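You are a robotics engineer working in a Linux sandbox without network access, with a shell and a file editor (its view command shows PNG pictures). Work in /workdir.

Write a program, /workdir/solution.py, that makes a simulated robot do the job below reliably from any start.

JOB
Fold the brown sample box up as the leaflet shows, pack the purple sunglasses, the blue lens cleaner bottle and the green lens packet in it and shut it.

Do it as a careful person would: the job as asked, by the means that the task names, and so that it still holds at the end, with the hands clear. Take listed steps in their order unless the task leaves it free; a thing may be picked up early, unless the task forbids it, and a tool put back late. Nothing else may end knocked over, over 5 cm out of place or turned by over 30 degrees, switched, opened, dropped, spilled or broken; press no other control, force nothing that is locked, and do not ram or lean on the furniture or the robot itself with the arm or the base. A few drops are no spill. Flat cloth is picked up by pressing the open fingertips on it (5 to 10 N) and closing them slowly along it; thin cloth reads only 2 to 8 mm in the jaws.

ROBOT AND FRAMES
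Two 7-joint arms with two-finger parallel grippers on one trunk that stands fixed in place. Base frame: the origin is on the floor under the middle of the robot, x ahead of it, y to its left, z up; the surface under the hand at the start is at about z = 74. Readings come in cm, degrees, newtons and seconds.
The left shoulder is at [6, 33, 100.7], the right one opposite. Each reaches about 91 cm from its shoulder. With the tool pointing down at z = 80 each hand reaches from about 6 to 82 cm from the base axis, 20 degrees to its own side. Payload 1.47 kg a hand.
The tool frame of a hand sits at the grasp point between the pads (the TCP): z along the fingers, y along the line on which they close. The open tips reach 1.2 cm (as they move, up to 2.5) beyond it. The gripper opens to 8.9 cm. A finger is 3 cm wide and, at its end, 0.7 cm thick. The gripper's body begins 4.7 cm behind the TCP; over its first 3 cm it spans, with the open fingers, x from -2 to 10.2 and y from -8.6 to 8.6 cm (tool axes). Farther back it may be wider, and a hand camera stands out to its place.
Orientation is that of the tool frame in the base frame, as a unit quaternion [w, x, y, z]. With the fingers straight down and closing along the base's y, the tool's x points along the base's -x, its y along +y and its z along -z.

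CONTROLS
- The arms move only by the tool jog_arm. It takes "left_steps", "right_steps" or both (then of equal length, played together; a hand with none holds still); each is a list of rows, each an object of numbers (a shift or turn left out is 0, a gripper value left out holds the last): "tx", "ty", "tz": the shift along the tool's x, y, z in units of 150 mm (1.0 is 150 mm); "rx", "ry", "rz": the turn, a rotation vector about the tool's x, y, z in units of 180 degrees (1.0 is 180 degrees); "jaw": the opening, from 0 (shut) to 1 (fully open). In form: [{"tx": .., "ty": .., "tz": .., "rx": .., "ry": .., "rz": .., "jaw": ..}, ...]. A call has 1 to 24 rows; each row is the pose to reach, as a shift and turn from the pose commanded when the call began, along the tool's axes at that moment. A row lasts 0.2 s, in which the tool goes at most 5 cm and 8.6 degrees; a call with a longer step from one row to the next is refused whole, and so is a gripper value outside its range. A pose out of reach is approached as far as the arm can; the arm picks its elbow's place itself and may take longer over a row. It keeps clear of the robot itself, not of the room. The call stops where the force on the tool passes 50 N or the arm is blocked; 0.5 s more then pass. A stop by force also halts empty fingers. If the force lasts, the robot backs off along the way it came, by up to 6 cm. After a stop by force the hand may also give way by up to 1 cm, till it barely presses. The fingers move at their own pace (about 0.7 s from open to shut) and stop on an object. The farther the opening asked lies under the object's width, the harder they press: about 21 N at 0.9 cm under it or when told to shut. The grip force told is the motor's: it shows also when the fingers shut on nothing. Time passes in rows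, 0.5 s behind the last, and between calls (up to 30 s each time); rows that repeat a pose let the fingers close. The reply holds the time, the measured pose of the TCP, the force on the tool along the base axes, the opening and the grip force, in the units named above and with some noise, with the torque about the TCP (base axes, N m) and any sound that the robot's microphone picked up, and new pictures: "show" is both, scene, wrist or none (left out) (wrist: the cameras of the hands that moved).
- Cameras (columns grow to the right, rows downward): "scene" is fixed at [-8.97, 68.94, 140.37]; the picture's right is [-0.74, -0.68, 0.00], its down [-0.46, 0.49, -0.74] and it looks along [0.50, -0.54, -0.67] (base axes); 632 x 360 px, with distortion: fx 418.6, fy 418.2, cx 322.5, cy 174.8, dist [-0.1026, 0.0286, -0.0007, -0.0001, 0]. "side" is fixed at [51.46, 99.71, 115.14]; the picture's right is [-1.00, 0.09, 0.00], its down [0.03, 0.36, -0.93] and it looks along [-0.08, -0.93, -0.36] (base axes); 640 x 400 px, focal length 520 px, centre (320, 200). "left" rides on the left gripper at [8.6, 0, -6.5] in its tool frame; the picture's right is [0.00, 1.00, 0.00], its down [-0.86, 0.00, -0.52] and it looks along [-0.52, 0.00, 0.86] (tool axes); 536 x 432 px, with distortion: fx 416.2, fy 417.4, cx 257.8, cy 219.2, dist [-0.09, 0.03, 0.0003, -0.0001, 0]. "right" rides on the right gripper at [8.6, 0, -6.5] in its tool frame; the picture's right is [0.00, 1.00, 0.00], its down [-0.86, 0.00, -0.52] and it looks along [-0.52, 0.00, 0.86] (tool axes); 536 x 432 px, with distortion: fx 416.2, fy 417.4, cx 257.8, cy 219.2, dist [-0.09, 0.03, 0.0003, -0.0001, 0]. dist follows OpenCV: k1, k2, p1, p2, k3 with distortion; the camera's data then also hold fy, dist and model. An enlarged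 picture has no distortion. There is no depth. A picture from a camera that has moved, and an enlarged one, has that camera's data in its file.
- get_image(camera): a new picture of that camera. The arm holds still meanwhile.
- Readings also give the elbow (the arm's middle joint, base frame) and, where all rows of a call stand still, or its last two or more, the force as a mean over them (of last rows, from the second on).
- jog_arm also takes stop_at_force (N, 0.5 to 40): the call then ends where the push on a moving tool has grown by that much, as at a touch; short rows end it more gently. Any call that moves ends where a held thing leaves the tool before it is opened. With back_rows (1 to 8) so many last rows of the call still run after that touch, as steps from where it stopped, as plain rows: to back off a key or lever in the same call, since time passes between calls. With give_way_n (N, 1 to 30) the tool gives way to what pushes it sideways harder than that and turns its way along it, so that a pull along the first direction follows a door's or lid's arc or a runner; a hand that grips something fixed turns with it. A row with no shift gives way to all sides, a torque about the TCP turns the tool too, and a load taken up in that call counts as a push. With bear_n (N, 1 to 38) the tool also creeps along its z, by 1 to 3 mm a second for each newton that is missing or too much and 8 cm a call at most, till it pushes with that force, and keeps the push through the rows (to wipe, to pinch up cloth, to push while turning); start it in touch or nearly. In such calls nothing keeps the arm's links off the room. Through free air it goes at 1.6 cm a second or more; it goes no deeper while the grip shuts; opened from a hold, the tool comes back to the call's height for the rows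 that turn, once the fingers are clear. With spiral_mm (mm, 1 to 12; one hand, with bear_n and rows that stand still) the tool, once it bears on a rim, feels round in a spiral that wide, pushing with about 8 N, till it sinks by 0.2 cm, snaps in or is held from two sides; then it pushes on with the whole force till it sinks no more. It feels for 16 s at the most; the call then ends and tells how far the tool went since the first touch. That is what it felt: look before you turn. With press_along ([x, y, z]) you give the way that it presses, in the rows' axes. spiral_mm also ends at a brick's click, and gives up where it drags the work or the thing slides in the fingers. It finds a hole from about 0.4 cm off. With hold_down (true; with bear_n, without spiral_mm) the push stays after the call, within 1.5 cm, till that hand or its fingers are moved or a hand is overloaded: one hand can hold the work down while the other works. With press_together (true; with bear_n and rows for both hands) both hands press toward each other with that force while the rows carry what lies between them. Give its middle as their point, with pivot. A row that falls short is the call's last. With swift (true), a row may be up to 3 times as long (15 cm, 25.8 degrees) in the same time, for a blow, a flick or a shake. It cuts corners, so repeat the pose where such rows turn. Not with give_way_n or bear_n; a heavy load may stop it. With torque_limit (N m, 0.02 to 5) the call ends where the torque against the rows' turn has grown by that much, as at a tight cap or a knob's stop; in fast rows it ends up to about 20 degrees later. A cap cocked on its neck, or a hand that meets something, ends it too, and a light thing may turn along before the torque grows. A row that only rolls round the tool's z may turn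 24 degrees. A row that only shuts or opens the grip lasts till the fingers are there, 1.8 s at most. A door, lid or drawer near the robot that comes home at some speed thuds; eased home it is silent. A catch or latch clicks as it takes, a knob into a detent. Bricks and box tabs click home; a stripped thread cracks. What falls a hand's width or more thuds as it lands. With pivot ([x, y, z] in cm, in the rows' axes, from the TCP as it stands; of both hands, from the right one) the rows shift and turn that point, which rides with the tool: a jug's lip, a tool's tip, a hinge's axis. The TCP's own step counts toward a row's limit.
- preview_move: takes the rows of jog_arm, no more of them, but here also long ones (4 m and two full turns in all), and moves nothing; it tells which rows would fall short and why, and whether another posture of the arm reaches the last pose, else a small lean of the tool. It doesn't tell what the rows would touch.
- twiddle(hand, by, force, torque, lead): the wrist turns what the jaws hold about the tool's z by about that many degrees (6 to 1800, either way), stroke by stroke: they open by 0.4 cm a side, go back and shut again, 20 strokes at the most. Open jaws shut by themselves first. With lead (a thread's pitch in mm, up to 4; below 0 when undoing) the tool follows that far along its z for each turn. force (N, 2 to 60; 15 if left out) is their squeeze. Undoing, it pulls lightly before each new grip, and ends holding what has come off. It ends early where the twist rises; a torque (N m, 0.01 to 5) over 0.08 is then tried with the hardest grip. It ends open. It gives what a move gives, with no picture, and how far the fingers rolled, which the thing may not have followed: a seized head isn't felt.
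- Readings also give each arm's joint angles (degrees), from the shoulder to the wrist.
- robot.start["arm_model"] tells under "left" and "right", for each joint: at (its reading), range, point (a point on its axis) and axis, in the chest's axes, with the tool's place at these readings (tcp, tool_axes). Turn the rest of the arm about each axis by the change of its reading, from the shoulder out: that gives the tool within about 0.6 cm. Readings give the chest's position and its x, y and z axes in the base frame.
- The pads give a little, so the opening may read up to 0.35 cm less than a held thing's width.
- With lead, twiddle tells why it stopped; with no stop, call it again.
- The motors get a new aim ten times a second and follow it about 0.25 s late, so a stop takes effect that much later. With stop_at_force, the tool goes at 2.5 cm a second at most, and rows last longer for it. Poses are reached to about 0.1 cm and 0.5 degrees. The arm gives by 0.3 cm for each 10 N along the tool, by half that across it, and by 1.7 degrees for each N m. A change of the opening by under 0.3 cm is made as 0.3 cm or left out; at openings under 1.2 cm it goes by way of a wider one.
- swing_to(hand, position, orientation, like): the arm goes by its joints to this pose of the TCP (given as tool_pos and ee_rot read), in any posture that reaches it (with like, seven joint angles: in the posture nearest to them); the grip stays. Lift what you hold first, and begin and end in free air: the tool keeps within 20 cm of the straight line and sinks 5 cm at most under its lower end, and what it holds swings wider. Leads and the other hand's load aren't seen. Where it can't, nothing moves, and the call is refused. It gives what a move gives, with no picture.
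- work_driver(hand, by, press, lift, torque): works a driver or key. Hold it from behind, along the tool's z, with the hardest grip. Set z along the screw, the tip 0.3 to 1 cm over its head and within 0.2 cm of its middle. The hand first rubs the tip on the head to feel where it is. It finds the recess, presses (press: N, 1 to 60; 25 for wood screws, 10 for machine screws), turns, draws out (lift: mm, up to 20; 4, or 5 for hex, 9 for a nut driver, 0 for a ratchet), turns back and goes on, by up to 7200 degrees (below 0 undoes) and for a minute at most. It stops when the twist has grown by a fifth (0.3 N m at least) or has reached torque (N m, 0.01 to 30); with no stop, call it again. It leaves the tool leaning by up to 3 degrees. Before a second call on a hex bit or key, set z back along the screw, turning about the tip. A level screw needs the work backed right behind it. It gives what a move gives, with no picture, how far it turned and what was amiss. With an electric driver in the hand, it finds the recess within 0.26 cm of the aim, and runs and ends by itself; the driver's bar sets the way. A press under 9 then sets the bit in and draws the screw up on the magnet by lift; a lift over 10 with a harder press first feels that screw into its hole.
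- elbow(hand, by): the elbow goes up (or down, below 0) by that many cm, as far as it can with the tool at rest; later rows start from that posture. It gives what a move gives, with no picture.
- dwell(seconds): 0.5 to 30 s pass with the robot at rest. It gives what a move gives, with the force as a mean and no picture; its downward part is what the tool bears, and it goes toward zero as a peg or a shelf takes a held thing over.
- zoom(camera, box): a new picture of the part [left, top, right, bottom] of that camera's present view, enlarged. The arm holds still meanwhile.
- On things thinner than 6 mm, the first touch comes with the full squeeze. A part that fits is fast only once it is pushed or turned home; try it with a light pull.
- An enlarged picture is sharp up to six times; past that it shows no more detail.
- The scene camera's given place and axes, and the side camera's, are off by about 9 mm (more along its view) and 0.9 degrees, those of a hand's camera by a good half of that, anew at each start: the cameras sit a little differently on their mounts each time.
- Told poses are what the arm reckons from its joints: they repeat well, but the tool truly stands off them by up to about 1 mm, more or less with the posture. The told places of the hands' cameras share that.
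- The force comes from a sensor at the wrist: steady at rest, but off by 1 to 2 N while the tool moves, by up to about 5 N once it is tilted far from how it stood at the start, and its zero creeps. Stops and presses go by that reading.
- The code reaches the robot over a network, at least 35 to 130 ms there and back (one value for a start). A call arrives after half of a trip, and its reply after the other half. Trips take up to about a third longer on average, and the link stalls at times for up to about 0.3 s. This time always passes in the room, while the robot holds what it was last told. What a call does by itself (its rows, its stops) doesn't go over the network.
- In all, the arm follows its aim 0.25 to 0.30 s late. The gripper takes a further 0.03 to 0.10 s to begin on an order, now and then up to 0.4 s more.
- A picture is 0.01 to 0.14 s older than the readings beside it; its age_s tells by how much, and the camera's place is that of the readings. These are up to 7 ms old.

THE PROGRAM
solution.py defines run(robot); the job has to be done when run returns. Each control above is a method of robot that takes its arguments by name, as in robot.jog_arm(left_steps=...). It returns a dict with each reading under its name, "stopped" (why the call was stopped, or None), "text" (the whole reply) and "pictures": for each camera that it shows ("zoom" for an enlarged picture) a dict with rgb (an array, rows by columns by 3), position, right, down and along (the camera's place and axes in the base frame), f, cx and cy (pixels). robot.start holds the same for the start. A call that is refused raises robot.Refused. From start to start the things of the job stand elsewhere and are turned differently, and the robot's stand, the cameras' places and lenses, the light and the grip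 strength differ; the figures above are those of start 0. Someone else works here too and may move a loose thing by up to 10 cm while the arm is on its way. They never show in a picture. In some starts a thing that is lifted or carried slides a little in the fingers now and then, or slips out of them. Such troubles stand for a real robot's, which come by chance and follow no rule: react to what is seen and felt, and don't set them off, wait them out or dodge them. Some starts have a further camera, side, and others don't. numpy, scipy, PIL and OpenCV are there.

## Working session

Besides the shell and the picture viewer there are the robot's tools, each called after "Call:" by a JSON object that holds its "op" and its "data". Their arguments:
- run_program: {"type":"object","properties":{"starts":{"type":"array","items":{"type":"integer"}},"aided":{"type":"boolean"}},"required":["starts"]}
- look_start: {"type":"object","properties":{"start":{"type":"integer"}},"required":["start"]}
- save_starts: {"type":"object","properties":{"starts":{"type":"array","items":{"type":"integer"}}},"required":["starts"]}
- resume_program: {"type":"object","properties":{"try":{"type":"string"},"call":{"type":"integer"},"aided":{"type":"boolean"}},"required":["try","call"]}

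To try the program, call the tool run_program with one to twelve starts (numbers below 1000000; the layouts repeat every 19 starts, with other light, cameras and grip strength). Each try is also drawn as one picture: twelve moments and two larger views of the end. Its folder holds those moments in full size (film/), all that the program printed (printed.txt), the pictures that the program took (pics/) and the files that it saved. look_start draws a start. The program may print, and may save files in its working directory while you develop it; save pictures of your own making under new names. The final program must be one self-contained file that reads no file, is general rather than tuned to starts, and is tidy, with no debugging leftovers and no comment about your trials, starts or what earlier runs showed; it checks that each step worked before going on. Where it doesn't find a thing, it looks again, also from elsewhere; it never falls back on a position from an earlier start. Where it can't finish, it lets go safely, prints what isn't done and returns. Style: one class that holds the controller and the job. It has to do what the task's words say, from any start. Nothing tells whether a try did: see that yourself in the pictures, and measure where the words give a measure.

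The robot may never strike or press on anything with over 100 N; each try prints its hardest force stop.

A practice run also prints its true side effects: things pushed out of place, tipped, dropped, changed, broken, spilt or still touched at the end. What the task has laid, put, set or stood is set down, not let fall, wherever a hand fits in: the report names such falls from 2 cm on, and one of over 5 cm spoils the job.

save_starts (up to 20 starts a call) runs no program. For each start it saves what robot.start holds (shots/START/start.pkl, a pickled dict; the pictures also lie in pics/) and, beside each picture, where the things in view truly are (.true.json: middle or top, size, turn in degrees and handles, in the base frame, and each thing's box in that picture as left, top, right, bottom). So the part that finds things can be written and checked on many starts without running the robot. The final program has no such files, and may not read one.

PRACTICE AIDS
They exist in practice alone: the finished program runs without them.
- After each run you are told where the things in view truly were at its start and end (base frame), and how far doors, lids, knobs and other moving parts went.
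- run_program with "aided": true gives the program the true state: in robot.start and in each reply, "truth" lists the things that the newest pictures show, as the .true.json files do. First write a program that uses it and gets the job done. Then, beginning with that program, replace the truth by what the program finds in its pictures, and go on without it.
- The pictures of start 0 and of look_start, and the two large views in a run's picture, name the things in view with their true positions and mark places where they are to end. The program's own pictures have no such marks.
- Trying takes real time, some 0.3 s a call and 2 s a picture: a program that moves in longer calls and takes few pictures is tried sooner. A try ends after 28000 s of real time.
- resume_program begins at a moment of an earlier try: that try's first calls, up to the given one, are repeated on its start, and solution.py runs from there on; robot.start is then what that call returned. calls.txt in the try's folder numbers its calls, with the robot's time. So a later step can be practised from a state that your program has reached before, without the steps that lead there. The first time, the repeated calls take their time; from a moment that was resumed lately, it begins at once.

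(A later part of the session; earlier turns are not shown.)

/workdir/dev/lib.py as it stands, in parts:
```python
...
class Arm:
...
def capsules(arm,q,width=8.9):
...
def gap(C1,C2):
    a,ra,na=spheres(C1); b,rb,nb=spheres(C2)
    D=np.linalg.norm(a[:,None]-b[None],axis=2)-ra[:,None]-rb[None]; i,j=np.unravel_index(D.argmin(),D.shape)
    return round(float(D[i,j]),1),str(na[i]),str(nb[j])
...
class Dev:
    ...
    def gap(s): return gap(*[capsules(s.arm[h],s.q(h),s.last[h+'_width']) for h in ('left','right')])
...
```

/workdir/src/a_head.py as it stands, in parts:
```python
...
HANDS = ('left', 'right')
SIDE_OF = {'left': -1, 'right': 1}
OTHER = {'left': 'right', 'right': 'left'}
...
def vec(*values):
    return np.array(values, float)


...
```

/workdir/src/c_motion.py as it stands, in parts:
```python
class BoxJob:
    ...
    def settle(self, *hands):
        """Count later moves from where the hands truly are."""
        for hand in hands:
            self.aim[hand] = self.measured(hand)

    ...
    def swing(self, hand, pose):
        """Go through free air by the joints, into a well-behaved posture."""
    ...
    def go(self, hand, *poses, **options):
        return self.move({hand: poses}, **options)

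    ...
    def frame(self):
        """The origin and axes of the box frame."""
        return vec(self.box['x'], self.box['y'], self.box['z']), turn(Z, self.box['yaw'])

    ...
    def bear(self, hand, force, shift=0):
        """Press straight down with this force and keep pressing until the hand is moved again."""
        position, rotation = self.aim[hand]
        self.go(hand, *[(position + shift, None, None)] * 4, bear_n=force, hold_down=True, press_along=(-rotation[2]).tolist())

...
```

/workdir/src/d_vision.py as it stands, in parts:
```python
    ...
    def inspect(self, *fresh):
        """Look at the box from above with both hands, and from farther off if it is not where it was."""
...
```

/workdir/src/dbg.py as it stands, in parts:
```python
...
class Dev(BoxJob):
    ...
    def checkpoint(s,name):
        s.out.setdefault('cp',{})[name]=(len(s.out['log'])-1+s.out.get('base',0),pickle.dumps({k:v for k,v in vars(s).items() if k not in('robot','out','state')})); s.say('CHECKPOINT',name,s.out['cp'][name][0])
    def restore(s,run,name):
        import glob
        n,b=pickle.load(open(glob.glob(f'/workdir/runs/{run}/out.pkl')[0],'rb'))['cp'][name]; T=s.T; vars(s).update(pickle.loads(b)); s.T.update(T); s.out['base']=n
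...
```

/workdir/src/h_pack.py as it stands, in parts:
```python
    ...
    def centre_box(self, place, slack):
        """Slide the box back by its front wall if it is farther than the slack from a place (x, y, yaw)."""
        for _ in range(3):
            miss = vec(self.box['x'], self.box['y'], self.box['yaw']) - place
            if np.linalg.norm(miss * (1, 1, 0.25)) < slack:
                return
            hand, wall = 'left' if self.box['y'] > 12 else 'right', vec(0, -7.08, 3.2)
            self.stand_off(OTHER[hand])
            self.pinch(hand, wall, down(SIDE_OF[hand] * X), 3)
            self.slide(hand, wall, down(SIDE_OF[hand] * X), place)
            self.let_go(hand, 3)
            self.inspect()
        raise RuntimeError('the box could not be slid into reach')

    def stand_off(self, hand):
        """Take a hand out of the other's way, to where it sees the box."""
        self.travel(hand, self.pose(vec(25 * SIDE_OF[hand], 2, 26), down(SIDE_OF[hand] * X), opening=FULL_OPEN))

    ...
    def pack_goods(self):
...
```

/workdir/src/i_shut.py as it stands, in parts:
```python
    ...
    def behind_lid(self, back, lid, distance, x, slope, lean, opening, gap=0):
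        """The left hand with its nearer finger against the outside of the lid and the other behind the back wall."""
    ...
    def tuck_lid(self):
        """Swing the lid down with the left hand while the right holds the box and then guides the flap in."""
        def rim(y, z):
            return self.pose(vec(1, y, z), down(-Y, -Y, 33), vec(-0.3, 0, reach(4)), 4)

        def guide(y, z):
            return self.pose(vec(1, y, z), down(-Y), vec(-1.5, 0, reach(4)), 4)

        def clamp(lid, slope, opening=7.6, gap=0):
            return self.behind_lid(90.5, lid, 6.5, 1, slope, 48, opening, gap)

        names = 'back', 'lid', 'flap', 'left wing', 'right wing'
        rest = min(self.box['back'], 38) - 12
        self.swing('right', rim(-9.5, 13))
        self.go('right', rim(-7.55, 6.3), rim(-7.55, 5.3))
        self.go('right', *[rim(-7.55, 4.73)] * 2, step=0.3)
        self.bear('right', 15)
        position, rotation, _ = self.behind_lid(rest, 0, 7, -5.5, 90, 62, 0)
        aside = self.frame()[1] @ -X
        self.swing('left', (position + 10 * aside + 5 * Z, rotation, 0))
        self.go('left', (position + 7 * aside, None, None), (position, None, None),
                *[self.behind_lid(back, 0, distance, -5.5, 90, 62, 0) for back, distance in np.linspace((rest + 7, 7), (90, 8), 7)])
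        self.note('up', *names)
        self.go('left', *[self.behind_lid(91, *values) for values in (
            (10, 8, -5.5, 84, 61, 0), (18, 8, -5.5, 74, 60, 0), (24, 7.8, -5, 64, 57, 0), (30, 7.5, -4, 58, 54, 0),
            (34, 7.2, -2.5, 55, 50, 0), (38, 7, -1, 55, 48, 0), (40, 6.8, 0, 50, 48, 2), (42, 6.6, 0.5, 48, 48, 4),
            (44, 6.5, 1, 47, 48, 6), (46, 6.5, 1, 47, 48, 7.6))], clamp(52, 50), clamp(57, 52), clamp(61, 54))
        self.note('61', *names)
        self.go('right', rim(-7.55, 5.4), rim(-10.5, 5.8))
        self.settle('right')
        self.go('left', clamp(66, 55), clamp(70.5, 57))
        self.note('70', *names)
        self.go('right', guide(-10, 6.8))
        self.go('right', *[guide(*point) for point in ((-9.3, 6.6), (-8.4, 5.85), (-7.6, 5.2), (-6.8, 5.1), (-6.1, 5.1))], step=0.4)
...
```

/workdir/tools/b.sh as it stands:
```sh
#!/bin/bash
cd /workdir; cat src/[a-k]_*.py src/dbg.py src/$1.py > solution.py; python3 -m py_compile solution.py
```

```bash
cd /workdir
python3 - <<'E'
s=open('src/h_pack.py').read()
s=s.replace("""            self.stand_off(OTHER[hand])
""","""            self.stand_off(OTHER[hand], max(miss[1] * SIDE_OF[OTHER[hand]], 0))
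""")
s=s.replace("""    def stand_off(self, hand):""","""    def stand_off(self, hand, farther=0):""").replace("vec(25 * SIDE_OF[hand], 2, 26)","vec((25 + farther) * SIDE_OF[hand], 2, 26)")
open('src/h_pack.py','w').write(s)
s=open('src/i_shut.py').read()
a=s.index("        self.swing('right', rim(-9.5, 13))"); b=s.index("        self.go('left', (position + 7 * aside")
s=s[:a]+"""        position, rotation, _ = self.behind_lid(rest, 0, 7, -5.5, 90, 62, 0)
        aside = self.frame()[1] @ -X
        self.stand_off('left')
        self.swing('left', (position + 10 * aside + 5 * Z, rotation, 0))
        self.swing('right', guide(-9, 14))
        self.go('right', rim(-9, 11), rim(-7.55, 6.3), rim(-7.55, 5.3))
        self.go('right', *[rim(-7.55, 4.73)] * 2, step=0.3)
        self.bear('right', 15)
"""+s[b:]
open('src/i_shut.py','w').write(s)
E
cat > src/t4.py <<'E'
def main(d):
    d.restore('044_start2','fold_lid'); d.settle(*HANDS); d.tag='pack'
    d.pack_goods(); d.checkpoint("pack")
    d.tag='shut'; d.tuck_lid(); d.inspect('back','lid'); d.checkpoint('shut')
E
tools/b.sh t4
```

```text
(no output)
```

Call:
{"op": "resume_program", "data": {"try": "044_start2", "call": 243, "aided": true}}

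```text
start 2: the program ran to its end; ended at 682 s after 112 calls; force stops 0; side effects: none; picture: runs/049_start2/film.png
truly, at the start (base frame, cm): brown sample box middle [40.7, 22.7, 74.1], turned -87.0 degrees; purple sunglasses middle [40.6, -3.6, 76.3], turned 30.0 degrees; brown sample box inside top [40.8, 22.7, 74.3], turned -87.0 degrees; blue lens cleaner bottle middle [40.7, -13.1, 75.6], turned 33.0 degrees; green lens packet middle [48.2, -9.0, 75.4], turned 24.0 degrees; goods tray middle [42.9, -7.9, 74.5], turned 29.0 degrees; purple sunglasses inner arm middle [39.8, -2.9, 75.2], turned to -0.0 degrees (shut 0.0, open 86.0); purple sunglasses outer arm middle [40.3, -2.6, 74.8], turned to 0.6 degrees (shut 0.0, open 86.0); brown sample box right side middle [41.2, 11.3, 74.1], turned to 0.0 degrees (shut 90.0, open 0.0); brown sample box back wall middle [50.3, 23.1, 74.1], turned to -0.0 degrees (shut 90.0, open 0.0); brown sample box right back ear middle [50.8, 11.7, 74.1], turned to 0.0 degrees (shut 90.0, open 0.0); brown sample box front wall middle [31.0, 22.2, 74.1], turned to -0.0 degrees (shut 90.0, open 0.0); brown sample box right front ear middle [31.2, 10.8, 74.1], turned to -0.0 degrees (shut 90.0, open 0.0); brown sample box wall top middle [28.4, 22.1, 74.1], turned to -0.0 degrees (shut 90.0, open 0.0); brown sample box left side middle [40.2, 34.1, 74.1], turned to 0.0 degrees (shut 90.0, open 0.0); brown sample box inner wall middle [25.9, 22.0, 74.1], turned to 0.0 degrees (shut 90.0, open 0.0)
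truly, at the end (base frame, cm): brown sample box middle [31.6, 18.3, 74.1], turned -78.0 degrees; purple sunglasses middle [29.1, 18.7, 76.1], turned -77.0 degrees; brown sample box inside top [31.8, 18.3, 74.3], turned -78.0 degrees; blue lens cleaner bottle middle [35.5, 22.5, 75.4], turned -167.0 degrees; green lens packet middle [36.0, 14.6, 75.2], turned 100.0 degrees; brown sample box left lid wing middle [44.7, 29.6, 83.1], turned to 101.2 degrees (shut 90.0, open 0.0); brown sample box lid flap middle [52.3, 22.6, 88.1], turned to 49.4 degrees (shut 90.0, open 0.0); brown sample box right lid wing middle [48.1, 13.1, 83.1], turned to 100.0 degrees (shut 90.0, open 0.0); brown sample box lid middle [47.2, 21.5, 81.7], turned to 0.2 degrees (shut 90.0, open 0.0); goods tray middle [43.0, -7.9, 74.5], turned 29.0 degrees; brown sample box right side middle [33.4, 9.3, 76.4], turned to 90.0 degrees (shut 90.0, open 0.0); brown sample box right back ear middle [39.8, 13.2, 76.4], turned to 92.3 degrees (shut 90.0, open 0.0); brown sample box left back ear middle [37.1, 26.2, 76.4], turned to 92.9 degrees (shut 90.0, open 0.0); brown sample box left side middle [29.7, 27.3, 76.4], turned to 90.3 degrees (shut 90.0, open 0.0); brown sample box wall top middle [24.6, 16.9, 78.7], turned to 90.5 degrees (shut 90.0, open 0.0); brown sample box back wall middle [40.5, 20.2, 75.6], turned to 41.2 degrees (shut 90.0, open 0.0)
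truly, parts that move: purple sunglasses inner arm turns from 0 (shut) to 86 (open) degrees: -0 at the start, -0 to 0.1 on the way, -0 at the end; purple sunglasses outer arm turns from 0 (shut) to 86 (open) degrees: 0.6 at the start, 0.3 to 1 on the way, 0.7 at the end; brown sample box right side turns from 90 (shut) to 0 (open) degrees: 0 at the start, 0 to 90 on the way, 90 at the end; brown sample box back wall turns from 90 (shut) to 0 (open) degrees: -0 at the start, -0 to 65.8 on the way, 41.2 at the end; brown sample box right back ear turns from 90 (shut) to 0 (open) degrees: 0 at the start, 0 to 93.5 on the way, 92.3 at the end; brown sample box front wall turns from 90 (shut) to 0 (open) degrees: -0 at the start, -0 to 89.4 on the way, 89.4 at the end; brown sample box right front ear turns from 90 (shut) to 0 (open) degrees: -0 at the start, -0 to 89.6 on the way, 89.6 at the end; brown sample box wall top turns from 90 (shut) to 0 (open) degrees: -0 at the start, -0 to 90.5 on the way, 90.5 at the end
```

```bash
cd /workdir && cut -c1-220 runs/049_start2/log.txt | grep -v 'fit#'
```

```text
  seen#2 sunglasses err(0.28,0.30,-1) score 0.87 0.13 true in box [23.6  1.3  2.2] yaw -60 tilt 1
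7 t514 misplaced 33.72 L[0 0 0] R[0 0 0] e(-0.05,0.05,-0.3)
11 t522 gripped 0.51 4.13 27.6 L[0 0 1] R[0 0 0] e(-0.05,0.05,-0.3)
13 t529 carried 4.13 L[0 0 1] R[0 0 0] e(-0.05,0.05,-0.3)
15 t537 set down -0.01 4.13 L[0 0 1] R[0 0 1] e(-0.05,0.05,-0.3)
  seen#4 sunglasses err(-0.00,-0.10,0) score 0.87 0.12 true in box [-0.3 -2.7  2. ] yaw 1 tilt 1
23 t544 misplaced 0.39 L[0 0 1] R[0 0 0] e(-0.06,0.05,-0.3)
  seen#7 bottle err(0.15,-0.03,2) score 0.85 0.17 true in box [33.1  1.5  1.5] yaw -57 tilt 0
30 t549 misplaced 44.24 L[0 0 0] R[0 0 0] e(-0.06,0.05,-0.3)
34 t558 gripped 0.5 3.2 28.0 L[0 0 0] R[0 0 0] e(-0.06,0.05,-0.3)
36 t566 carried 3.2 L[0 0 1] R[0 0 0] e(-0.06,0.05,-0.3)
38 t575 set down -0.0 3.2 L[0 0 1] R[0 0 0] e(-0.06,0.05,-0.3)
  seen#9 bottle err(-0.15,-0.10,0) score 0.82 0.16 true in box [-2.8  4.5  1.3] yaw -90 tilt 0
46 t586 misplaced 0.23 L[0 0 1] R[0 0 0] e(-0.05,0.05,-0.3)
  seen#12 packet err(0.31,-0.05,3) score 0.86 0.27 true in box [28.9  8.9  1.3] yaw -66 tilt 0
53 t592 misplaced 26.95 L[0 0 0] R[0 0 0] e(-0.05,0.05,-0.3)
57 t600 gripped 0.5 4.8 28.2 L[0 0 0] R[0 0 0] e(-0.05,0.05,-0.3)
58 t605 carried 4.77 L[0 0 0] R[0 0 0] e(-0.05,0.05,-0.3)
60 t613 set down 0.03 4.77 L[0 0 0] R[0 0 0] e(-0.05,0.05,-0.3)
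  seen#14 packet err(-0.41,0.19,0) score 0.79 0.28 true in box [4.8 3.3 1.1] yaw -2 tilt 0
68 t619 misplaced 0.17 L[0 0 0] R[0 0 0] e(-0.05,0.10,-0.3)
  seen#16 sunglasses err(-0.10,-0.10,0) score 0.86 0.12 true in box [-0.4 -2.7  2. ] yaw 1 tilt 1
73 t624 misplaced 0.36 L[0 0 0] R[0 0 0] e(-0.05,0.11,-0.3)
  seen#18 bottle err(-0.25,-0.08,1) score 0.82 0.16 true in box [-2.8  4.5  1.3] yaw -90 tilt 0
78 t627 misplaced 0.29 L[0 0 0] R[0 0 0] e(-0.05,0.10,-0.3)
  seen#20 packet err(-0.41,0.19,0) score 0.78 0.28 true in box [4.8 3.3 1.1] yaw -2 tilt 0
83 t632 misplaced 0.18 L[0 0 0] R[0 0 0] e(-0.04,0.10,-0.3)
CHECKPOINT pack 326
   !! 89 right hand out of reach, approached as far as the arm can: row 5 (row 5: the arm would meet the other arm; short by 0.3 cm and 3.0 degrees)
   !! 90 right hand out of reach, approached as far as the arm can: row 2 (row 2: the arm would meet the other arm; short by 0.5 cm and 0.0 degrees)
   !! 92 stopped in row 3 (left hand): the arm was blocked (arm near the other arm); the commanded pose is now the measured one
92 t649 up back=39 lid=0 flap=50 lw=101 rw=100 L[ 1  0 -1] R[0 0 0] e(-0.04,0.10,-0.3)
   !! 93 the left upper arm leant on something, up to 7 N | stopped in row 2 (left hand): the arm was blocked (arm near the other arm); the commanded pose is now the mea
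93 t650 61 back=39 lid=0 flap=50 lw=101 rw=100 L[0 1 1] R[0 0 0] e(-0.04,0.10,-0.3)
   !! 94 right hand out of reach, approached as far as the arm can: row 1 (row 1: the arm would meet the other arm; short by 2.9 cm and 1.0 degrees) | the left upper arm
   !! 95 the left upper arm leant on something, up to 15 N
95 t653 70 back=48 lid=1 flap=50 lw=101 rw=100 L[0 0 0] R[0 0 0] e(4.36,4.10,11.7)
97 t657 guided back=48 lid=1 flap=50 lw=101 rw=100 L[0 0 0] R[0 0 0] e(4.36,4.10,11.7)
98 t659 84 back=49 lid=1 flap=50 lw=101 rw=100 L[0 0 0] R[0 0 0] e(4.66,4.30,10.7)
100 t662 pressed back=48 lid=1 flap=49 lw=101 rw=100 L[0 0 0] R[0 0 0] e(4.76,4.30,10.7)
101 t664 released back=66 lid=3 flap=49 lw=101 rw=100 L[0 0 0] R[0 0 0] e(6.16,4.20,8.7)
CHECKPOINT shut 355
```

View /workdir/runs/049_start2/film.png

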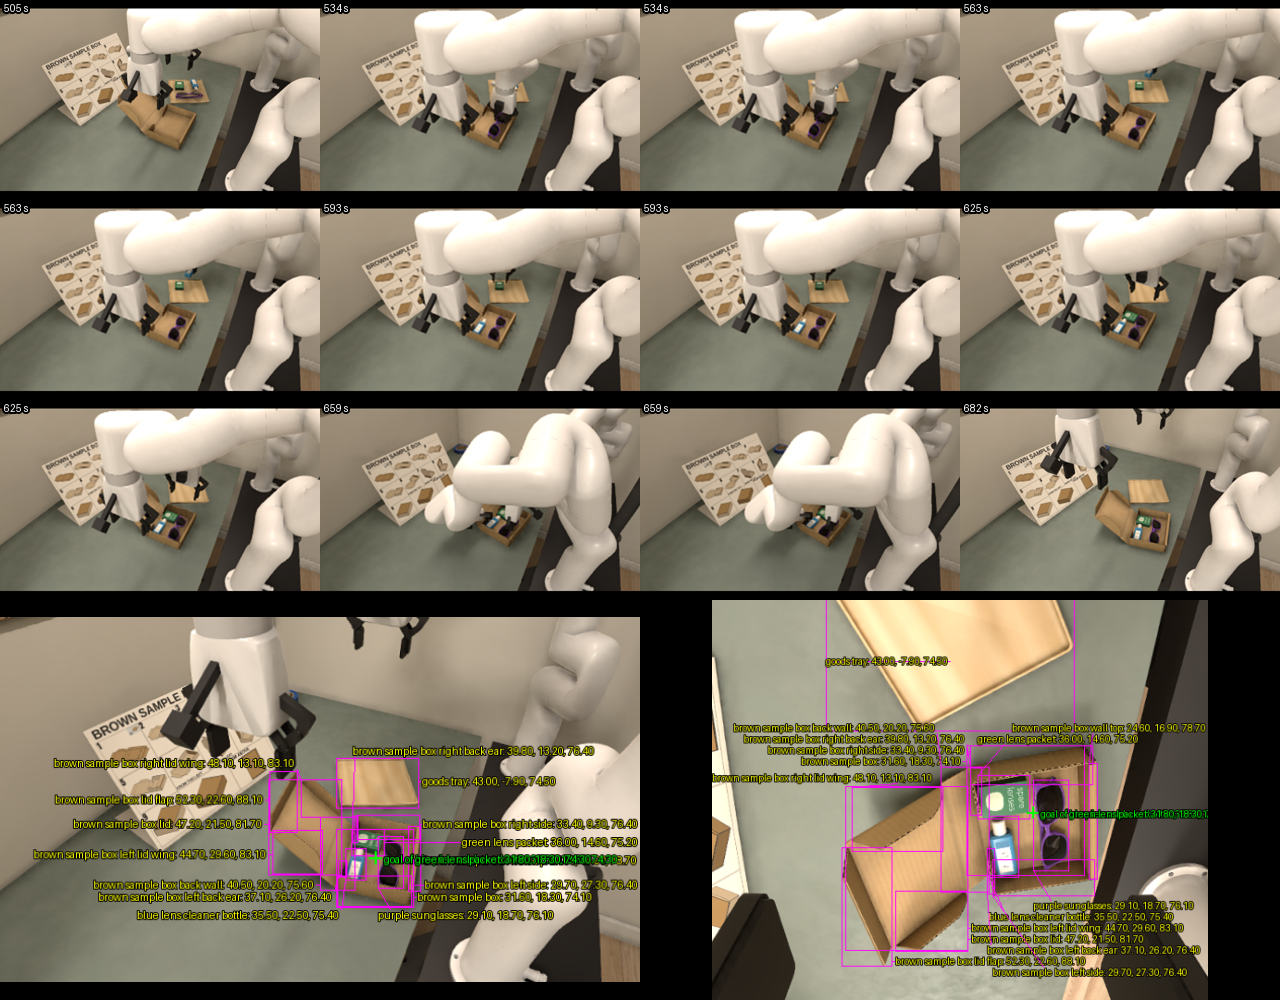

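```bash
cd /workdir && sed -n '/^def capsules/,/^def gap/p' dev/lib.py; sed -n '/^def gap/,/^[a-z]/p' dev/lib.py | head -12; cat > tmp/gap.py <<'E'
import sys,pickle,numpy as np
sys.path.insert(0,'/workdir/dev')
from lib import *
np.set_printoptions(precision=1,suppress=True,linewidth=170)
for run,n,ids in (('049_start2',2,range(87,101)),('048_start2',2,(9,11,12,30,31,32,33)),('044_start0',0,range(272,292))):
    ST=pickle.load(open(f'/workdir/shots/{n}/start.pkl','rb')); A={h:Arm(ST['arm_model'][h]) for h in ('left','right')}
    o=pickle.load(open(f'/workdir/runs/{run}/out.pkl','rb'))
    for i in ids:
        if i>=len(o['log']): break
        r=o['log'][i]
        if 'left_joint angles' not in r: continue
        C={h:capsules(A[h],np.array(r[h+'_joint angles']),r[h+'_width']) for h in A}
        print(run,i,gap(C['left'],C['right']),np.array(r['left_joint angles']).round(),np.array(r['right_joint angles']).round(), 'MEET' if 'other arm' in r['text'] else '')
E
python3 tmp/gap.py
```

```text
def capsules(arm,q,width=8.9):
    p,R,P,A=arm.fk(q)
    a2=A[1]; a4=-A[3]; up=(P[2]-P[1]); fo=A[4]*np.sign(A[4]@(P[4]-P[3]))
    fa=P[4]-fo*20
    T=lambda *v:p+R@np.array(v,float)
    k=5.2+3.4*width/8.9
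    C=[('up2',P[1]+up*0.45+3*a2,P[2]-up*0.1,5.5),
       ('elb',P[3]-3*a4,P[3]+7*a4,4.8),('fo1',P[3]+7*a4,fa+4*a4-fo*5,4.5),('fo2',fa-fo*3,P[4],4.5),('w',P[5]-6*A[5],P[5]+4*A[5],4.3),('w2',P[5],T(0,0,-21),4.5),('w3',T(0,0,-24),T(0,0,-14),4.2),
       ('body',T(0,-2.6,-7),T(0,2.6,-7),2.8),('body2',T(0,-2,-11),T(0,2,-11),3.5),('kn',T(0,-k+1.3,-4.5),T(0,k-1.3,-4.5),1.4),('bb',T(-4.3,0,-8.5),T(-4.3,0,-11),1.8),('cam',T(8.8,0,-6.8),T(8.8,0,-6.8),2.0),('stalk',T(3,0,-11),T(8,0,-7.5),0.8)]
    for sg in (1,-1):
        C.append(('f',T(0,sg*(width/2+0.5),-2),T(0,sg*(width/2+0.5),1.3),1.3))
    return C
def spheres(C):
    t=np.linspace(0,1,7)[:,None]
    return np.concatenate([a+(b-a)*t for _,a,b,r in C]),np.repeat([c[3] for c in C],7),np.repeat([c[0] for c in C],7)
def gap(C1,C2):
def gap(C1,C2):
    a,ra,na=spheres(C1); b,rb,nb=spheres(C2)
    D=np.linalg.norm(a[:,None]-b[None],axis=2)-ra[:,None]-rb[None]; i,j=np.unravel_index(D.argmin(),D.shape)
    return round(float(D[i,j]),1),str(na[i]),str(nb[j])
EXT=([0,0.81,1.79,3.61,5.29,7.08,8.88],[2.48,2.54,2.56,2.48,2.27,1.89,1.22])
def ext(w): return float(np.interp(w,*EXT))
049_start2 87 (10.2, 'elb', 'w3') [ -28.   43.    2.   94.   51.   85. -142.] [  64.   22.    3.   99.   -1.   59. -113.] 
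049_start2 88 (10.2, 'elb', 'w3') [ -28.   43.    2.   94.   51.   85. -142.] [  64.   22.    3.   99.   -1.   59. -113.] 
049_start2 89 (11.5, 'up2', 'w3') [ -28.   43.    2.   94.   51.   85. -142.] [ 80.  21.  -5. 110. -38.  48. -78.] MEET
049_start2 90 (11.5, 'up2', 'w3') [ -28.   43.    2.   94.   51.   85. -142.] [ 80.  21.  -5. 110. -38.  48. -78.] MEET
049_start2 91 (11.5, 'up2', 'w3') [ -28.   43.    2.   94.   51.   85. -142.] [114.  28. -43. 112. -17.  40. -92.] 
049_start2 92 (11.5, 'up2', 'w3') [ -26.   46.    3.   96.   52.   81. -144.] [113.  29. -42. 112. -16.  39. -91.] MEET
049_start2 93 (11.8, 'up2', 'w3') [ -27.   44.    4.   98.   52.   80. -143.] [113.  29. -42. 113. -16.  39. -91.] MEET
049_start2 94 (11.8, 'up2', 'w3') [ -27.   44.    4.   98.   52.   80. -143.] [113.  29. -42. 113. -16.  39. -91.] MEET
049_start2 95 (9.4, 'kn', 'f') [ -32.   30.   30.  121.   35.   68. -101.] [113.  29. -42. 113. -16.  39. -91.] 
049_start2 96 (8.0, 'kn', 'bb') [ -32.   30.   30.  121.   35.   68. -101.] [  87.   29.  -22.  104.   14.   50. -121.] 
049_start2 97 (4.2, 'kn', 'bb') [ -32.   31.   30.  121.   35.   68. -101.] [  83.   33.  -22.  100.   16.   50. -126.] 
049_start2 98 (4.5, 'kn', 'bb') [ -34.   27.   32.  128.   39.   61. -111.] [  84.   33.  -22.  100.   16.   50. -126.] 
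049_start2 99 (9.0, 'elb', 'w3') [ -34.   27.   32.  128.   39.   61. -111.] [  91.   20.  -25.  100.   10.   62. -117.] 
049_start2 100 (8.9, 'fo1', 'w3') [ -35.   25.   32.  130.   41.   57. -116.] [  91.   20.  -25.  100.   10.   62. -117.] 
048_start2 9 (-0.5, 'kn', 'w3') [  6. -16.  10. 126.   3.  70. 110.] [ 64.  32.  -1. 103.   1.  46. 151.] MEET
048_start2 11 (-0.6, 'kn', 'w3') [  6. -16.  10. 126.   3.  70. 110.] [ 64.  31.  -1. 103.   1.  46. 152.] MEET
048_start2 12 (-0.6, 'kn', 'w3') [  6. -16.  10. 126.   3.  70. 110.] [ 64.  31.  -1. 103.   1.  46. 152.] MEET
048_start2 30 (12.3, 'up2', 'w3') [ -5. -22. -12. 130.  -5.  71.  75.] [ 81.  19.  -4. 111. -42.  50. -75.] 
048_start2 31 (16.1, 'up2', 'w3') [ -5. -22. -12. 130.  -5.  70.  75.] [ 79.  28.  -5. 111. -47.  42. -69.] 
048_start2 32 (16.3, 'up2', 'w3') [ -5. -22. -12. 130.  -5.  70.  75.] [ 79.  28.  -5. 111. -48.  41. -69.] 
048_start2 33 (16.3, 'up2', 'w3') [ -5. -22. -12. 130.  -5.  70.  75.] [ 79.  29.  -6. 111. -48.  41. -68.] 
044_start0 272 (12.3, 'f', 'kn') [ 12. -22.   1. 134.   0.  67. 102.] [ 74.   6.   3. 128. -46.  48. -70.] 
044_start0 273 (13.2, 'f', 'kn') [ 12. -22.   1. 134.   0.  67. 102.] [ 74.   6.   3. 128. -46.  48. -70.] 
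044_start0 274 (14.9, 'f', 'bb') [ 12. -22.   1. 134.   0.  67. 102.] [ 75.  16.  -2. 128. -54.  39. -62.] 
044_start0 275 (15.1, 'f', 'bb') [ 12. -22.   1. 134.   0.  67. 102.] [ 75.  17.  -3. 128. -55.  39. -61.] 
044_start0 276 (15.1, 'f', 'bb') [ 12. -22.   1. 134.   0.  67. 102.] [ 76.  18.  -3. 128. -56.  39. -60.] 
044_start0 277 (19.4, 'up2', 'w3') [ -20.   36.    2.  106.   57.   78. -143.] [ 76.  18.  -3. 128. -56.  39. -60.] 
044_start0 278 (19.4, 'up2', 'w3') [ -20.   36.    2.  106.   57.   78. -143.] [ 76.  18.  -3. 128. -56.  39. -60.] 
044_start0 279 (15.8, 'kn', 'kn') [ -15.   12.    7.  134.   66.   71. -145.] [ 76.  18.  -2. 128. -56.  39. -60.] 
044_start0 280 (9.2, 'f', 'f') [  -5.   27.   11.  121.   50.   72. -102.] [ 76.  18.  -3. 128. -56.  39. -60.] 
044_start0 281 (11.7, 'f', 'f') [  -5.   27.   11.  121.   50.   72. -102.] [ 77.  15.  -0. 130. -54.  40. -58.] 
044_start0 282 (11.7, 'f', 'f') [  -5.   27.   11.  121.   50.   72. -102.] [ 77.  15.   0. 129. -53.  42. -60.] 
044_start0 283 (10.9, 'f', 'f') [  -5.   26.   11.  124.   51.   69. -106.] [ 77.  15.   0. 129. -53.  42. -60.] 
044_start0 284 (8.1, 'kn', 'bb') [  -5.   26.   11.  124.   51.   69. -106.] [  57.   14.    9.  124.   -3.   42. -110.] 
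044_start0 285 (4.6, 'kn', 'bb') [  -5.   26.   11.  123.   51.   69. -105.] [  54.   18.    8.  121.   -4.   41. -114.] 
044_start0 286 (4.7, 'kn', 'bb') [  -5.   22.   12.  130.   55.   62. -115.] [  54.   18.    8.  122.   -4.   40. -113.] 
044_start0 287 (9.3, 'fo1', 'w3') [  -5.   22.   12.  130.   55.   62. -115.] [  56.    4.   13.  120.   -1.   56. -110.] 
044_start0 288 (9.1, 'fo1', 'w3') [  -5.   20.   13.  132.   58.   58. -120.] [  56.    4.   12.  120.   -1.   56. -110.] 
044_start0 289 (8.1, 'kn', 'bb') [  -6.    3.   12.  131.   53.   71. -106.] [  56.    4.   12.  120.   -1.   56. -110.] 
044_start0 290 (12.7, 'w', 'w3') [ -3. -22.   1. 135.   1.  68.  87.] [  56.    4.   12.  120.   -1.   56. -110.] 
044_start0 291 (12.7, 'w', 'w3') [ -3. -22.   1. 135.   1.  68.  87.] [  56.    4.   12.  120.   -1.   56. -110.] 
```

```bash
cd /workdir && python3 - <<'E'
s=open('dev/lib.py').read()
s=s.replace("    C=[('up2',","    C=[('sh',P[1]-7*a2,P[1]+7*a2,6.0),('up1',P[1]+7*a2,P[1]+up*0.45+5*a2,5.5),('up2',")
open('dev/lib.py','w').write(s)
E
python3 tmp/gap.py | cut -c1-50,110-
```

```text
049_start2 87 (5.6, 'sh', 'cam') [ -28.   43.    2 59. -113.] 
049_start2 88 (5.6, 'sh', 'cam') [ -28.   43.    2 59. -113.] 
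049_start2 89 (2.1, 'sh', 'w2') [ -28.   43.    2.8.] MEET
049_start2 90 (2.1, 'sh', 'w2') [ -28.   43.    2.8.] MEET
049_start2 91 (2.0, 'sh', 'w2') [ -28.   43.    2.2.] 
049_start2 92 (1.8, 'sh', 'w2') [ -26.   46.    3.1.] MEET
049_start2 93 (1.7, 'sh', 'w2') [ -27.   44.    4.1.] MEET
049_start2 94 (1.7, 'sh', 'w2') [ -27.   44.    4.1.] MEET
049_start2 95 (1.3, 'sh', 'w2') [ -32.   30.   30.1.] 
049_start2 96 (7.4, 'sh', 'w') [ -32.   30.   30. 0. -121.] 
049_start2 97 (4.2, 'kn', 'bb') [ -32.   31.   30.50. -126.] 
049_start2 98 (4.5, 'kn', 'bb') [ -34.   27.   32.50. -126.] 
049_start2 99 (2.8, 'sh', 'cam') [ -34.   27.   32 62. -117.] 
049_start2 100 (2.8, 'sh', 'cam') [ -35.   25.   3  62. -117.] 
048_start2 9 (-0.5, 'kn', 'w3') [  6. -16.  10. 12T
048_start2 11 (-0.6, 'kn', 'w3') [  6. -16.  10. 1ET
048_start2 12 (-0.6, 'kn', 'w3') [  6. -16.  10. 1ET
048_start2 30 (2.9, 'sh', 'w2') [ -5. -22. -12. 13
048_start2 31 (2.3, 'sh', 'w3') [ -5. -22. -12. 13
048_start2 32 (2.2, 'sh', 'w3') [ -5. -22. -12. 13
048_start2 33 (2.0, 'sh', 'w3') [ -5. -22. -12. 13
044_start0 272 (8.4, 'sh', 'w2') [ 12. -22.   1. 1
044_start0 273 (8.4, 'sh', 'w2') [ 12. -22.   1. 1
044_start0 274 (7.9, 'sh', 'w3') [ 12. -22.   1. 1
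044_start0 275 (7.9, 'sh', 'w3') [ 12. -22.   1. 1
044_start0 276 (7.7, 'sh', 'w3') [ 12. -22.   1. 1
044_start0 277 (5.9, 'sh', 'w3') [ -20.   36.    260.] 
044_start0 278 (5.9, 'sh', 'w3') [ -20.   36.    260.] 
044_start0 279 (6.0, 'sh', 'w3') [ -15.   12.    760.] 
044_start0 280 (6.4, 'sh', 'w3') [  -5.   27.   1160.] 
044_start0 281 (5.8, 'sh', 'w3') [  -5.   27.   1158.] 
044_start0 282 (5.4, 'sh', 'w3') [  -5.   27.   1160.] 
044_start0 283 (5.4, 'sh', 'w3') [  -5.   26.   1160.] 
044_start0 284 (8.1, 'kn', 'bb') [  -5.   26.   11 42. -110.] 
044_start0 285 (4.6, 'kn', 'bb') [  -5.   26.   11 41. -114.] 
044_start0 286 (4.7, 'kn', 'bb') [  -5.   22.   12 40. -113.] 
044_start0 287 (8.9, 'sh', 'cam') [  -5.   22.   1  56. -110.] 
044_start0 288 (8.9, 'sh', 'cam') [  -5.   20.   1  56. -110.] 
044_start0 289 (8.1, 'kn', 'bb') [  -6.    3.   12 56. -110.] 
044_start0 290 (9.0, 'sh', 'cam') [ -3. -22.   1. 110.] 
044_start0 291 (9.0, 'sh', 'cam') [ -3. -22.   1. 110.] 
```

```bash
cd /workdir && grep -n -A3 'released' runs/044_start0/log.txt | cut -c1-220; grep -n 'creased\|lw=' runs/044_start*/log.txt | cut -c1-200 | head -30; cat runs/044_start10/log.txt | tail -32 | cut -c1-200
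```

```text
82:289 t606 released back=87 lid=93 flap=87 lw=100 rw=100 L[-1  0  0] R[ 0 -1  0] e(0.49,0.05,-0.2)
83-  fit#50 0.88 e(0.03,0.17,-0.1) back=87/87 lid=89/93 flap=85/87 lw=100/100 lbe=95/89 rw=97/100 rbe=93/89
84-CHECKPOINT shut 296
runs/044_start0/log.txt:56:194 t398 down back=-1 lid=8 lw=4 L[ 0  0 -2] R[ 0 -1  2] e(-0.20,0.20,0.0) tilt2
runs/044_start0/log.txt:57:195 t401 swept back=-1 lid=9 lw=3 L[0 1 0] R[ 0 -2  3] e(0.00,0.20,0.0) tilt2
runs/044_start0/log.txt:63:221 t463 creased back=84 lid=5 rw=172 0.64 L[-2 -3 27] R[3 1 0] e(-0.14,0.07,-1.2)
runs/044_start0/log.txt:66:238 t498 pinched back=85 lid=-0 lw=0 0.31 L[0 1 1] R[ 5 -5 28] e(0.12,0.08,-0.8)
runs/044_start0/log.txt:67:241 t507 bent back=39 lid=-0 lw=60 L[0 0 0] R[ 4 -4 28] e(0.02,0.08,-0.8)
runs/044_start0/log.txt:68:246 t521 creased back=84 lid=6 lw=172 0.64 L[-4  1 -2] R[ 4 -3 27] e(-0.08,0.18,0.2)
runs/044_start0/log.txt:69:  fit#45 1.00 e(0.07,0.16,-0.7) back=39/40 lid=1/-0 lw=100/100 lbe=102/93 rw=99/100 rbe=93/93
runs/044_start0/log.txt:73:  fit#48 1.00 e(-0.01,0.15,-0.2) back=38/39 lid=2/0 flap=50/49 lw=100/100 lbe=95/93 rw=99/100 rbe=93/93
runs/044_start0/log.txt:75:279 t587 up back=85 lid=5 flap=49 lw=100 rw=100 L[-1  1 -1] R[ 3 -4 14] e(-0.01,0.15,-0.2) tilt3
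runs/044_start0/log.txt:76:280 t591 61 back=91 lid=60 flap=49 lw=100 rw=100 L[0 2 1] R[ 2 -2 15] e(-0.01,0.05,-0.2)
runs/044_start0/log.txt:78:283 t594 70 back=91 lid=68 flap=49 lw=100 rw=100 L[-1  0  2] R[0 0 0] e(0.19,0.05,-0.2)
runs/044_start0/log.txt:79:285 t599 guided back=89 lid=67 flap=102 lw=100 rw=100 L[1 3 5] R[ 0 -4 -2] e(0.19,0.05,-0.2)
runs/044_start0/log.txt:80:286 t601 84 back=89 lid=82 flap=94 lw=100 rw=100 L[-1  2  4] R[ 0 -1  0] e(0.19,0.05,-0.2)
runs/044_start0/log.txt:81:288 t604 pressed back=87 lid=93 flap=87 lw=100 rw=100 L[-1  1  2] R[0 0 0] e(0.49,0.05,-0.2)
runs/044_start0/log.txt:82:289 t606 released back=87 lid=93 flap=87 lw=100 rw=100 L[-1  0  0] R[ 0 -1  0] e(0.49,0.05,-0.2)
runs/044_start0/log.txt:83:  fit#50 0.88 e(0.03,0.17,-0.1) back=87/87 lid=89/93 flap=85/87 lw=100/100 lbe=95/89 rw=97/100 rbe=93/89
runs/044_start2/log.txt:51:166 t340 down back=-1 lid=9 lw=4 L[-1  0 -1] R[1 0 2] e(-0.10,0.10,1.0) tilt2
runs/044_start2/log.txt:52:167 t343 swept back=-1 lid=9 lw=3 L[0 1 0] R[ 0 -1  4] e(0.00,0.10,0.0) tilt1
runs/044_start2/log.txt:58:193 t405 creased back=86 lid=4 rw=172 0.61 L[-1 -3 28] R[4 1 0] e(-0.28,-0.10,-1.1)
runs/044_start2/log.txt:61:210 t439 pinched back=86 lid=-0 lw=0 0.29 L[-1  1  1] R[ 7 -5 28] e(-0.09,0.02,-0.2)
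runs/044_start2/log.txt:62:213 t448 bent back=39 lid=-0 lw=60 L[0 0 0] R[ 6 -4 27] e(-0.09,0.02,-0.2)
runs/044_start2/log.txt:63:218 t460 creased back=87 lid=4 lw=172 0.64 L[-5  1  1] R[ 6 -3 28] e(-0.29,0.02,0.8)
runs/044_start2/log.txt:64:  fit#37 1.00 e(0.04,0.11,-0.2) back=39/40 lid=1/0 lw=101/101 lbe=94/93 rw=100/100 rbe=94/94
runs/044_start2/log.txt:68:  fit#40 1.00 e(-0.05,0.06,-0.4) back=39/39 lid=1/0 flap=50/50 lw=101/101 lbe=93/93 rw=100/100 rbe=94/94
  fit#34 0.99 e(0.12,0.15,-0.4) 
167 t342 risen front=90 rim=5 inner=4 rs=86 lfe=90 rfe=90 L[ 0 -4 27] R[ 1 -2  0] e(0.02,0.15,-0.4)
168 t345 tipped front=72 rim=38 inner=3 rs=86 lfe=87 rfe=87 L[ 0 -4 26] R[ 1 -1  2] e(0.02,0.15,-0.4)
169 t348 low front=89 rim=29 inner=1 rs=86 lfe=90 rfe=90 L[ 1 -3 28] R[ 6 -4 16] e(0.02,0.15,-0.4)
171 t357 shut front=90 rim=18 inner=-2 1.11 L[ 1 -3 28] R[ 1 -3  9] e(0.02,0.15,-0.4)
   !! 174 stopped in row 14 (left hand): the force on the tool passed its limit at 51 N (the readings are from after the stop); the commanded pose is now the measured one
175 t367 ease 0 front=79 rim=25 inner=-0 L[-2  0  0] R[2 0 1] e(-1.28,1.45,1.6)
176 t369 ease 0 front=75 rim=26 inner=-0 L[0 0 0] R[ 0 -1  1] e(-1.48,1.55,1.6)
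177 t370 ease 0 front=90 rim=10 inner=-5 L[0 0 1] R[0 0 3] e(-0.98,1.45,1.6) tilt1
178 t372 ease 0 front=77 rim=21 inner=-1 L[0 0 0] R[ 1 -1  3] e(-1.28,1.45,0.6)
186 t386 shut front=89 rim=12 inner=-4 0.63 L[ 2 -5 26] R[0 4 0] e(-1.18,1.45,0.6)
190 t396 ease 0 front=81 rim=22 inner=-2 L[-7  0 12] R[5 0 4] e(-0.98,2.55,-0.4)
191 t397 ease 0 front=80 rim=24 inner=-2 L[-7  0 12] R[4 1 4] e(-0.98,2.55,-0.4)
192 t398 ease 0 front=89 rim=12 inner=-4 L[-7  1 12] R[5 0 4] e(-0.88,2.75,0.6)
193 t400 ease 0 front=86 rim=20 inner=-4 L[-7  1 11] R[4 1 4] e(-0.88,2.75,0.6)
201 t415 shut front=90 rim=4 inner=-6 0.59 L[ 1 -5 26] R[-1  5  2] e(-1.28,2.75,1.6)
205 t424 ease 0 front=76 rim=18 inner=0 L[0 0 0] R[ 1 -1  4] e(-1.28,2.75,0.6)
206 t426 ease 0 front=73 rim=19 inner=0 L[0 0 0] R[0 0 0] e(-1.48,2.75,0.6)
207 t432 ease 0 front=87 rim=16 inner=-1 L[ 0 -1  0] R[0 1 2] e(-0.88,2.75,1.6)
208 t434 ease 0 front=77 rim=24 inner=1 L[0 0 0] R[0 0 0] e(-1.38,2.75,0.6)
  fit#36 0.88 e(0.06,0.14,0.5) front=46/51 lbe=95/93 rbe=96/94
Traceback (most recent call last):
  File "solution.py", line 1162, in run
    try: main(d)
         ~~~~^^^
  File "solution.py", line 1167, in main
    d.tag=st; getattr(d,st)(); d.checkpoint(st)
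              ~~~~~~~~~~~~~^^
  File "solution.py", line 917, in fold_front
    raise RuntimeError('the front wall did not lock in its slots')
RuntimeError: the front wall did not lock in its slots
```

```bash
cd /workdir && cut -c1-170 runs/044_start0/log.txt | sed -n 1,72p
```

```text
  fit#1 1.00 e(0.35,-0.04,-0.2) 
4 t11 miss [  4.4   5.2 100.8] [ 36.5  15.  -90. ] L[0 0 0] R[0 0 0] e(0.35,-0.04,-0.2)
11 t27 dragged L[-3  5 13] R[ 5 -4 13] e(3.65,3.46,35.8)
  fit#5 0.99 e(0.34,-0.05,-0.4) 
18 t37 miss [ 0.9  1.5 64.6] [ 36.5  15.  -90. ] L[ 0 -1  0] R[0 0 0] e(0.34,-0.05,-0.4)
25 t52 dragged L[-3  1 10] R[ 5  0 10] e(1.74,0.55,41.6)
  fit#9 1.00 e(0.33,-0.07,-0.6) 
32 t63 miss [-0.6  0.9 22.4] [ 36.5  15.  -90. ] L[0 0 0] R[-1  0  0] e(0.33,-0.07,-0.6)
39 t78 dragged L[-4 -3 10] R[ 2  3 10] e(-0.67,0.93,21.4)
  fit#13 1.00 e(0.38,-0.11,0.3) 
46 t87 miss [ 0.5 -0.1  0.3] [ 36.5  15.  -90. ] L[0 0 0] R[-1  0  0] e(0.38,-0.11,0.3)
  fit#17 1.00 e(0.03,0.11,0.2) 
CHECKPOINT lay_out 52
  fit#18 1.00 e(0.12,0.11,0.2) 
61 t109 push 0.02 4.0 [-11.7  -0.8   3.3] L[-11  -1   4] R[ 6 -6 28] e(0.12,0.11,-0.8)
62 t111 prised ls=32 [-10.4   0.9   1.7] L[-10   1   2] R[ 6 -6 28] e(0.12,0.11,-0.8)
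64 t118 bent ls=144 lfe=-18 lbe=-18 [-8.4 -5.6 20.3] L[-8 -6 21] R[ 8 -5 28] e(0.02,0.31,-0.8)
  fit#20 1.00 e(0.13,0.14,-0.5) ls=91/89 lfe=-25/-24 lbe=-26/-24
  fit#21 1.00 e(0.07,0.09,-0.5) 
80 t149 push -0.05 3.99 [11.5 -1.5  5.4] L[-1 -3 27] R[11 -2  6] e(-0.03,0.09,-0.5)
81 t151 prised rs=30 [9.7 0.7 0.4] L[-1 -3 29] R[9 1 1] e(-0.03,0.09,-0.5)
83 t158 bent rs=144 rfe=-18 rbe=-18 [ 8.9 -4.3 14.5] L[-6 -3 28] R[ 8 -4 15] e(-0.03,-0.31,-0.5)
  fit#23 1.00 e(0.12,0.20,-0.2) ls=90/88 lfe=-24/-24 lbe=-26/-24 rs=88/87 rfe=-19/-17 rbe=-18/-17
CHECKPOINT fold_sides 90
  fit#24 1.00 e(0.15,0.21,-0.2) 
96 t187 ear85 lfe=77 ls=91 L[ 0 -1  0] R[10  0 28] e(-0.45,0.61,-2.2)
97 t189 ear lfe=147 ls=84 L[ 0 -1  0] R[10  0 27] e(-0.45,0.61,-2.2)
100 t203 ear85 lbe=88 ls=86 L[0 0 0] R[ 8  1 27] e(-0.45,0.51,-2.2)
101 t205 ear lbe=161 ls=85 L[ 1  0 -1] R[ 8  1 27] e(-0.35,0.51,-2.2)
  fit#26 1.00 e(0.14,0.14,-0.0) ls=86/85 lfe=83/86 lbe=98/94 rs=88/87 rfe=-19/-17 rbe=-18/-17
  fit#27 1.00 e(0.14,0.11,0.0) 
115 t236 ear85 rfe=81 rs=92 L[-9  1 28] R[ 0 -1  0] e(-0.16,-0.39,1.0)
116 t238 ear rfe=144 rs=84 L[-9  1 28] R[-1 -1  0] e(-0.16,-0.29,1.0)
119 t252 ear85 rbe=83 rs=87 L[-7  1 28] R[0 0 0] e(-0.16,-0.29,1.0)
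120 t254 ear rbe=158 rs=87 L[-7  1 28] R[-1  0  0] e(-0.16,-0.19,1.0)
  fit#29 1.00 e(0.08,0.21,0.1) ls=86/85 lfe=84/85 lbe=100/94 rs=86/85 rfe=85/84 rbe=96/93
CHECKPOINT fold_ears 127
  fit#31 1.00 e(0.13,0.14,-0.7) ls=86/85 lfe=83/85 lbe=102/94 rs=89/88 rfe=85/84 rbe=95/93
  fit#32 1.00 e(0.15,0.13,-0.6) 
146 t302 set 0.1 front=0 rim=0 inner=-0 L[ 0 -3 27] R[ 1 -7  0] e(0.05,0.13,-0.6)
147 t305 rising front=11 rim=8 inner=7 L[-1 -3 29] R[ 2 -7  1] e(-0.05,0.13,-0.6)
148 t306 rising front=21 rim=14 inner=13 L[ 0 -2 28] R[ 1 -7  2] e(-0.05,0.13,-0.6)
149 t308 risen front=77 rim=8 inner=6 L[ 0 -2 28] R[-1 -2  1] e(-0.05,0.13,-0.6)
  fit#34 1.00 e(0.10,0.18,-0.4) front=39/41 ls=88/86 lfe=82/86 lbe=105/94 rs=87/86 rfe=85/84 rbe=95/93
  fit#35 1.00 e(0.09,0.22,-0.4) 
164 t337 risen front=90 rim=5 inner=4 rs=85 lfe=90 rfe=90 L[ 0 -4 30] R[ 0 -2  0] e(0.09,0.22,-0.4)
165 t340 tipped front=90 rim=66 inner=11 rs=86 lfe=95 rfe=95 L[ 0 -4 29] R[-1  0  3] e(-0.01,0.22,-0.4)
166 t342 low front=90 rim=98 inner=48 rs=90 lfe=91 rfe=91 L[ 0 -3 28] R[ 0 -3  9] e(-0.01,0.22,-0.4)
168 t348 shut front=89 rim=79 inner=88 1.65 L[ 0 -3 27] R[-4  5 -5] e(-0.01,0.32,-0.4) tilt1
171 t354 shut front=90 rim=70 inner=110 0.95 L[ 2 -2 25] R[-3  2 -8] e(-0.01,0.32,-0.4) tilt1
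   !! 174 heard: click, click
175 t363 ease 2 front=91 rim=87 inner=92 L[ 4 -2 24] R[0 0 0] e(-0.11,0.52,0.6) tilt1
  fit#37 1.00 e(0.15,0.19,-0.7) front=88/89 lbe=106/93 rbe=95/93
CHECKPOINT fold_front 184
192 t395 tipped back=-1 lid=0 0.95 L[ 0  0 -1] R[ 0 -1  0] e(0.30,0.30,0.0) tilt16
194 t398 down back=-1 lid=8 lw=4 L[ 0  0 -2] R[ 0 -1  2] e(-0.20,0.20,0.0) tilt2
195 t401 swept back=-1 lid=9 lw=3 L[0 1 0] R[ 0 -2  3] e(0.00,0.20,0.0) tilt2
  fit#39 1.00 e(0.00,0.13,-0.1) back=41/41 lid=1/0 lbe=107/93 rbe=93/93
CHECKPOINT fold_back 205
  fit#40 0.98 e(-0.04,0.07,-0.2) 
213 t441 pinched back=86 lid=0 rw=0 0.31 L[-1 -4 28] R[1 1 1] e(-0.04,0.07,-0.2)
216 t450 bent back=38 lid=-0 rw=60 L[ 0 -3 27] R[0 0 0] e(-0.04,0.07,-0.2)
221 t463 creased back=84 lid=5 rw=172 0.64 L[-2 -3 27] R[3 1 0] e(-0.14,0.07,-1.2)
  fit#42 1.00 e(0.07,0.15,-0.8) back=39/39 lid=0/-0 lbe=104/93 rw=102/100 rbe=92/93
  fit#43 1.00 e(0.12,0.18,-0.8) 
238 t498 pinched back=85 lid=-0 lw=0 0.31 L[0 1 1] R[ 5 -5 28] e(0.12,0.08,-0.8)
241 t507 bent back=39 lid=-0 lw=60 L[0 0 0] R[ 4 -4 28] e(0.02,0.08,-0.8)
246 t521 creased back=84 lid=6 lw=172 0.64 L[-4  1 -2] R[ 4 -3 27] e(-0.08,0.18,0.2)
  fit#45 1.00 e(0.07,0.16,-0.7) back=39/40 lid=1/-0 lw=100/100 lbe=102/93 rw=99/100 rbe=93/93
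  fit#46 1.00 e(0.05,0.20,-0.8) 
263 t554 pinched back=83 lid=6 flap=-1 0.28 L[-1  1  0] R[ 6 -6 29] e(0.05,0.20,-0.8)
264 t556 bent back=34 lid=2 flap=101 L[-1  2  2] R[ 4 -4 27] e(-0.15,0.10,0.2)
```

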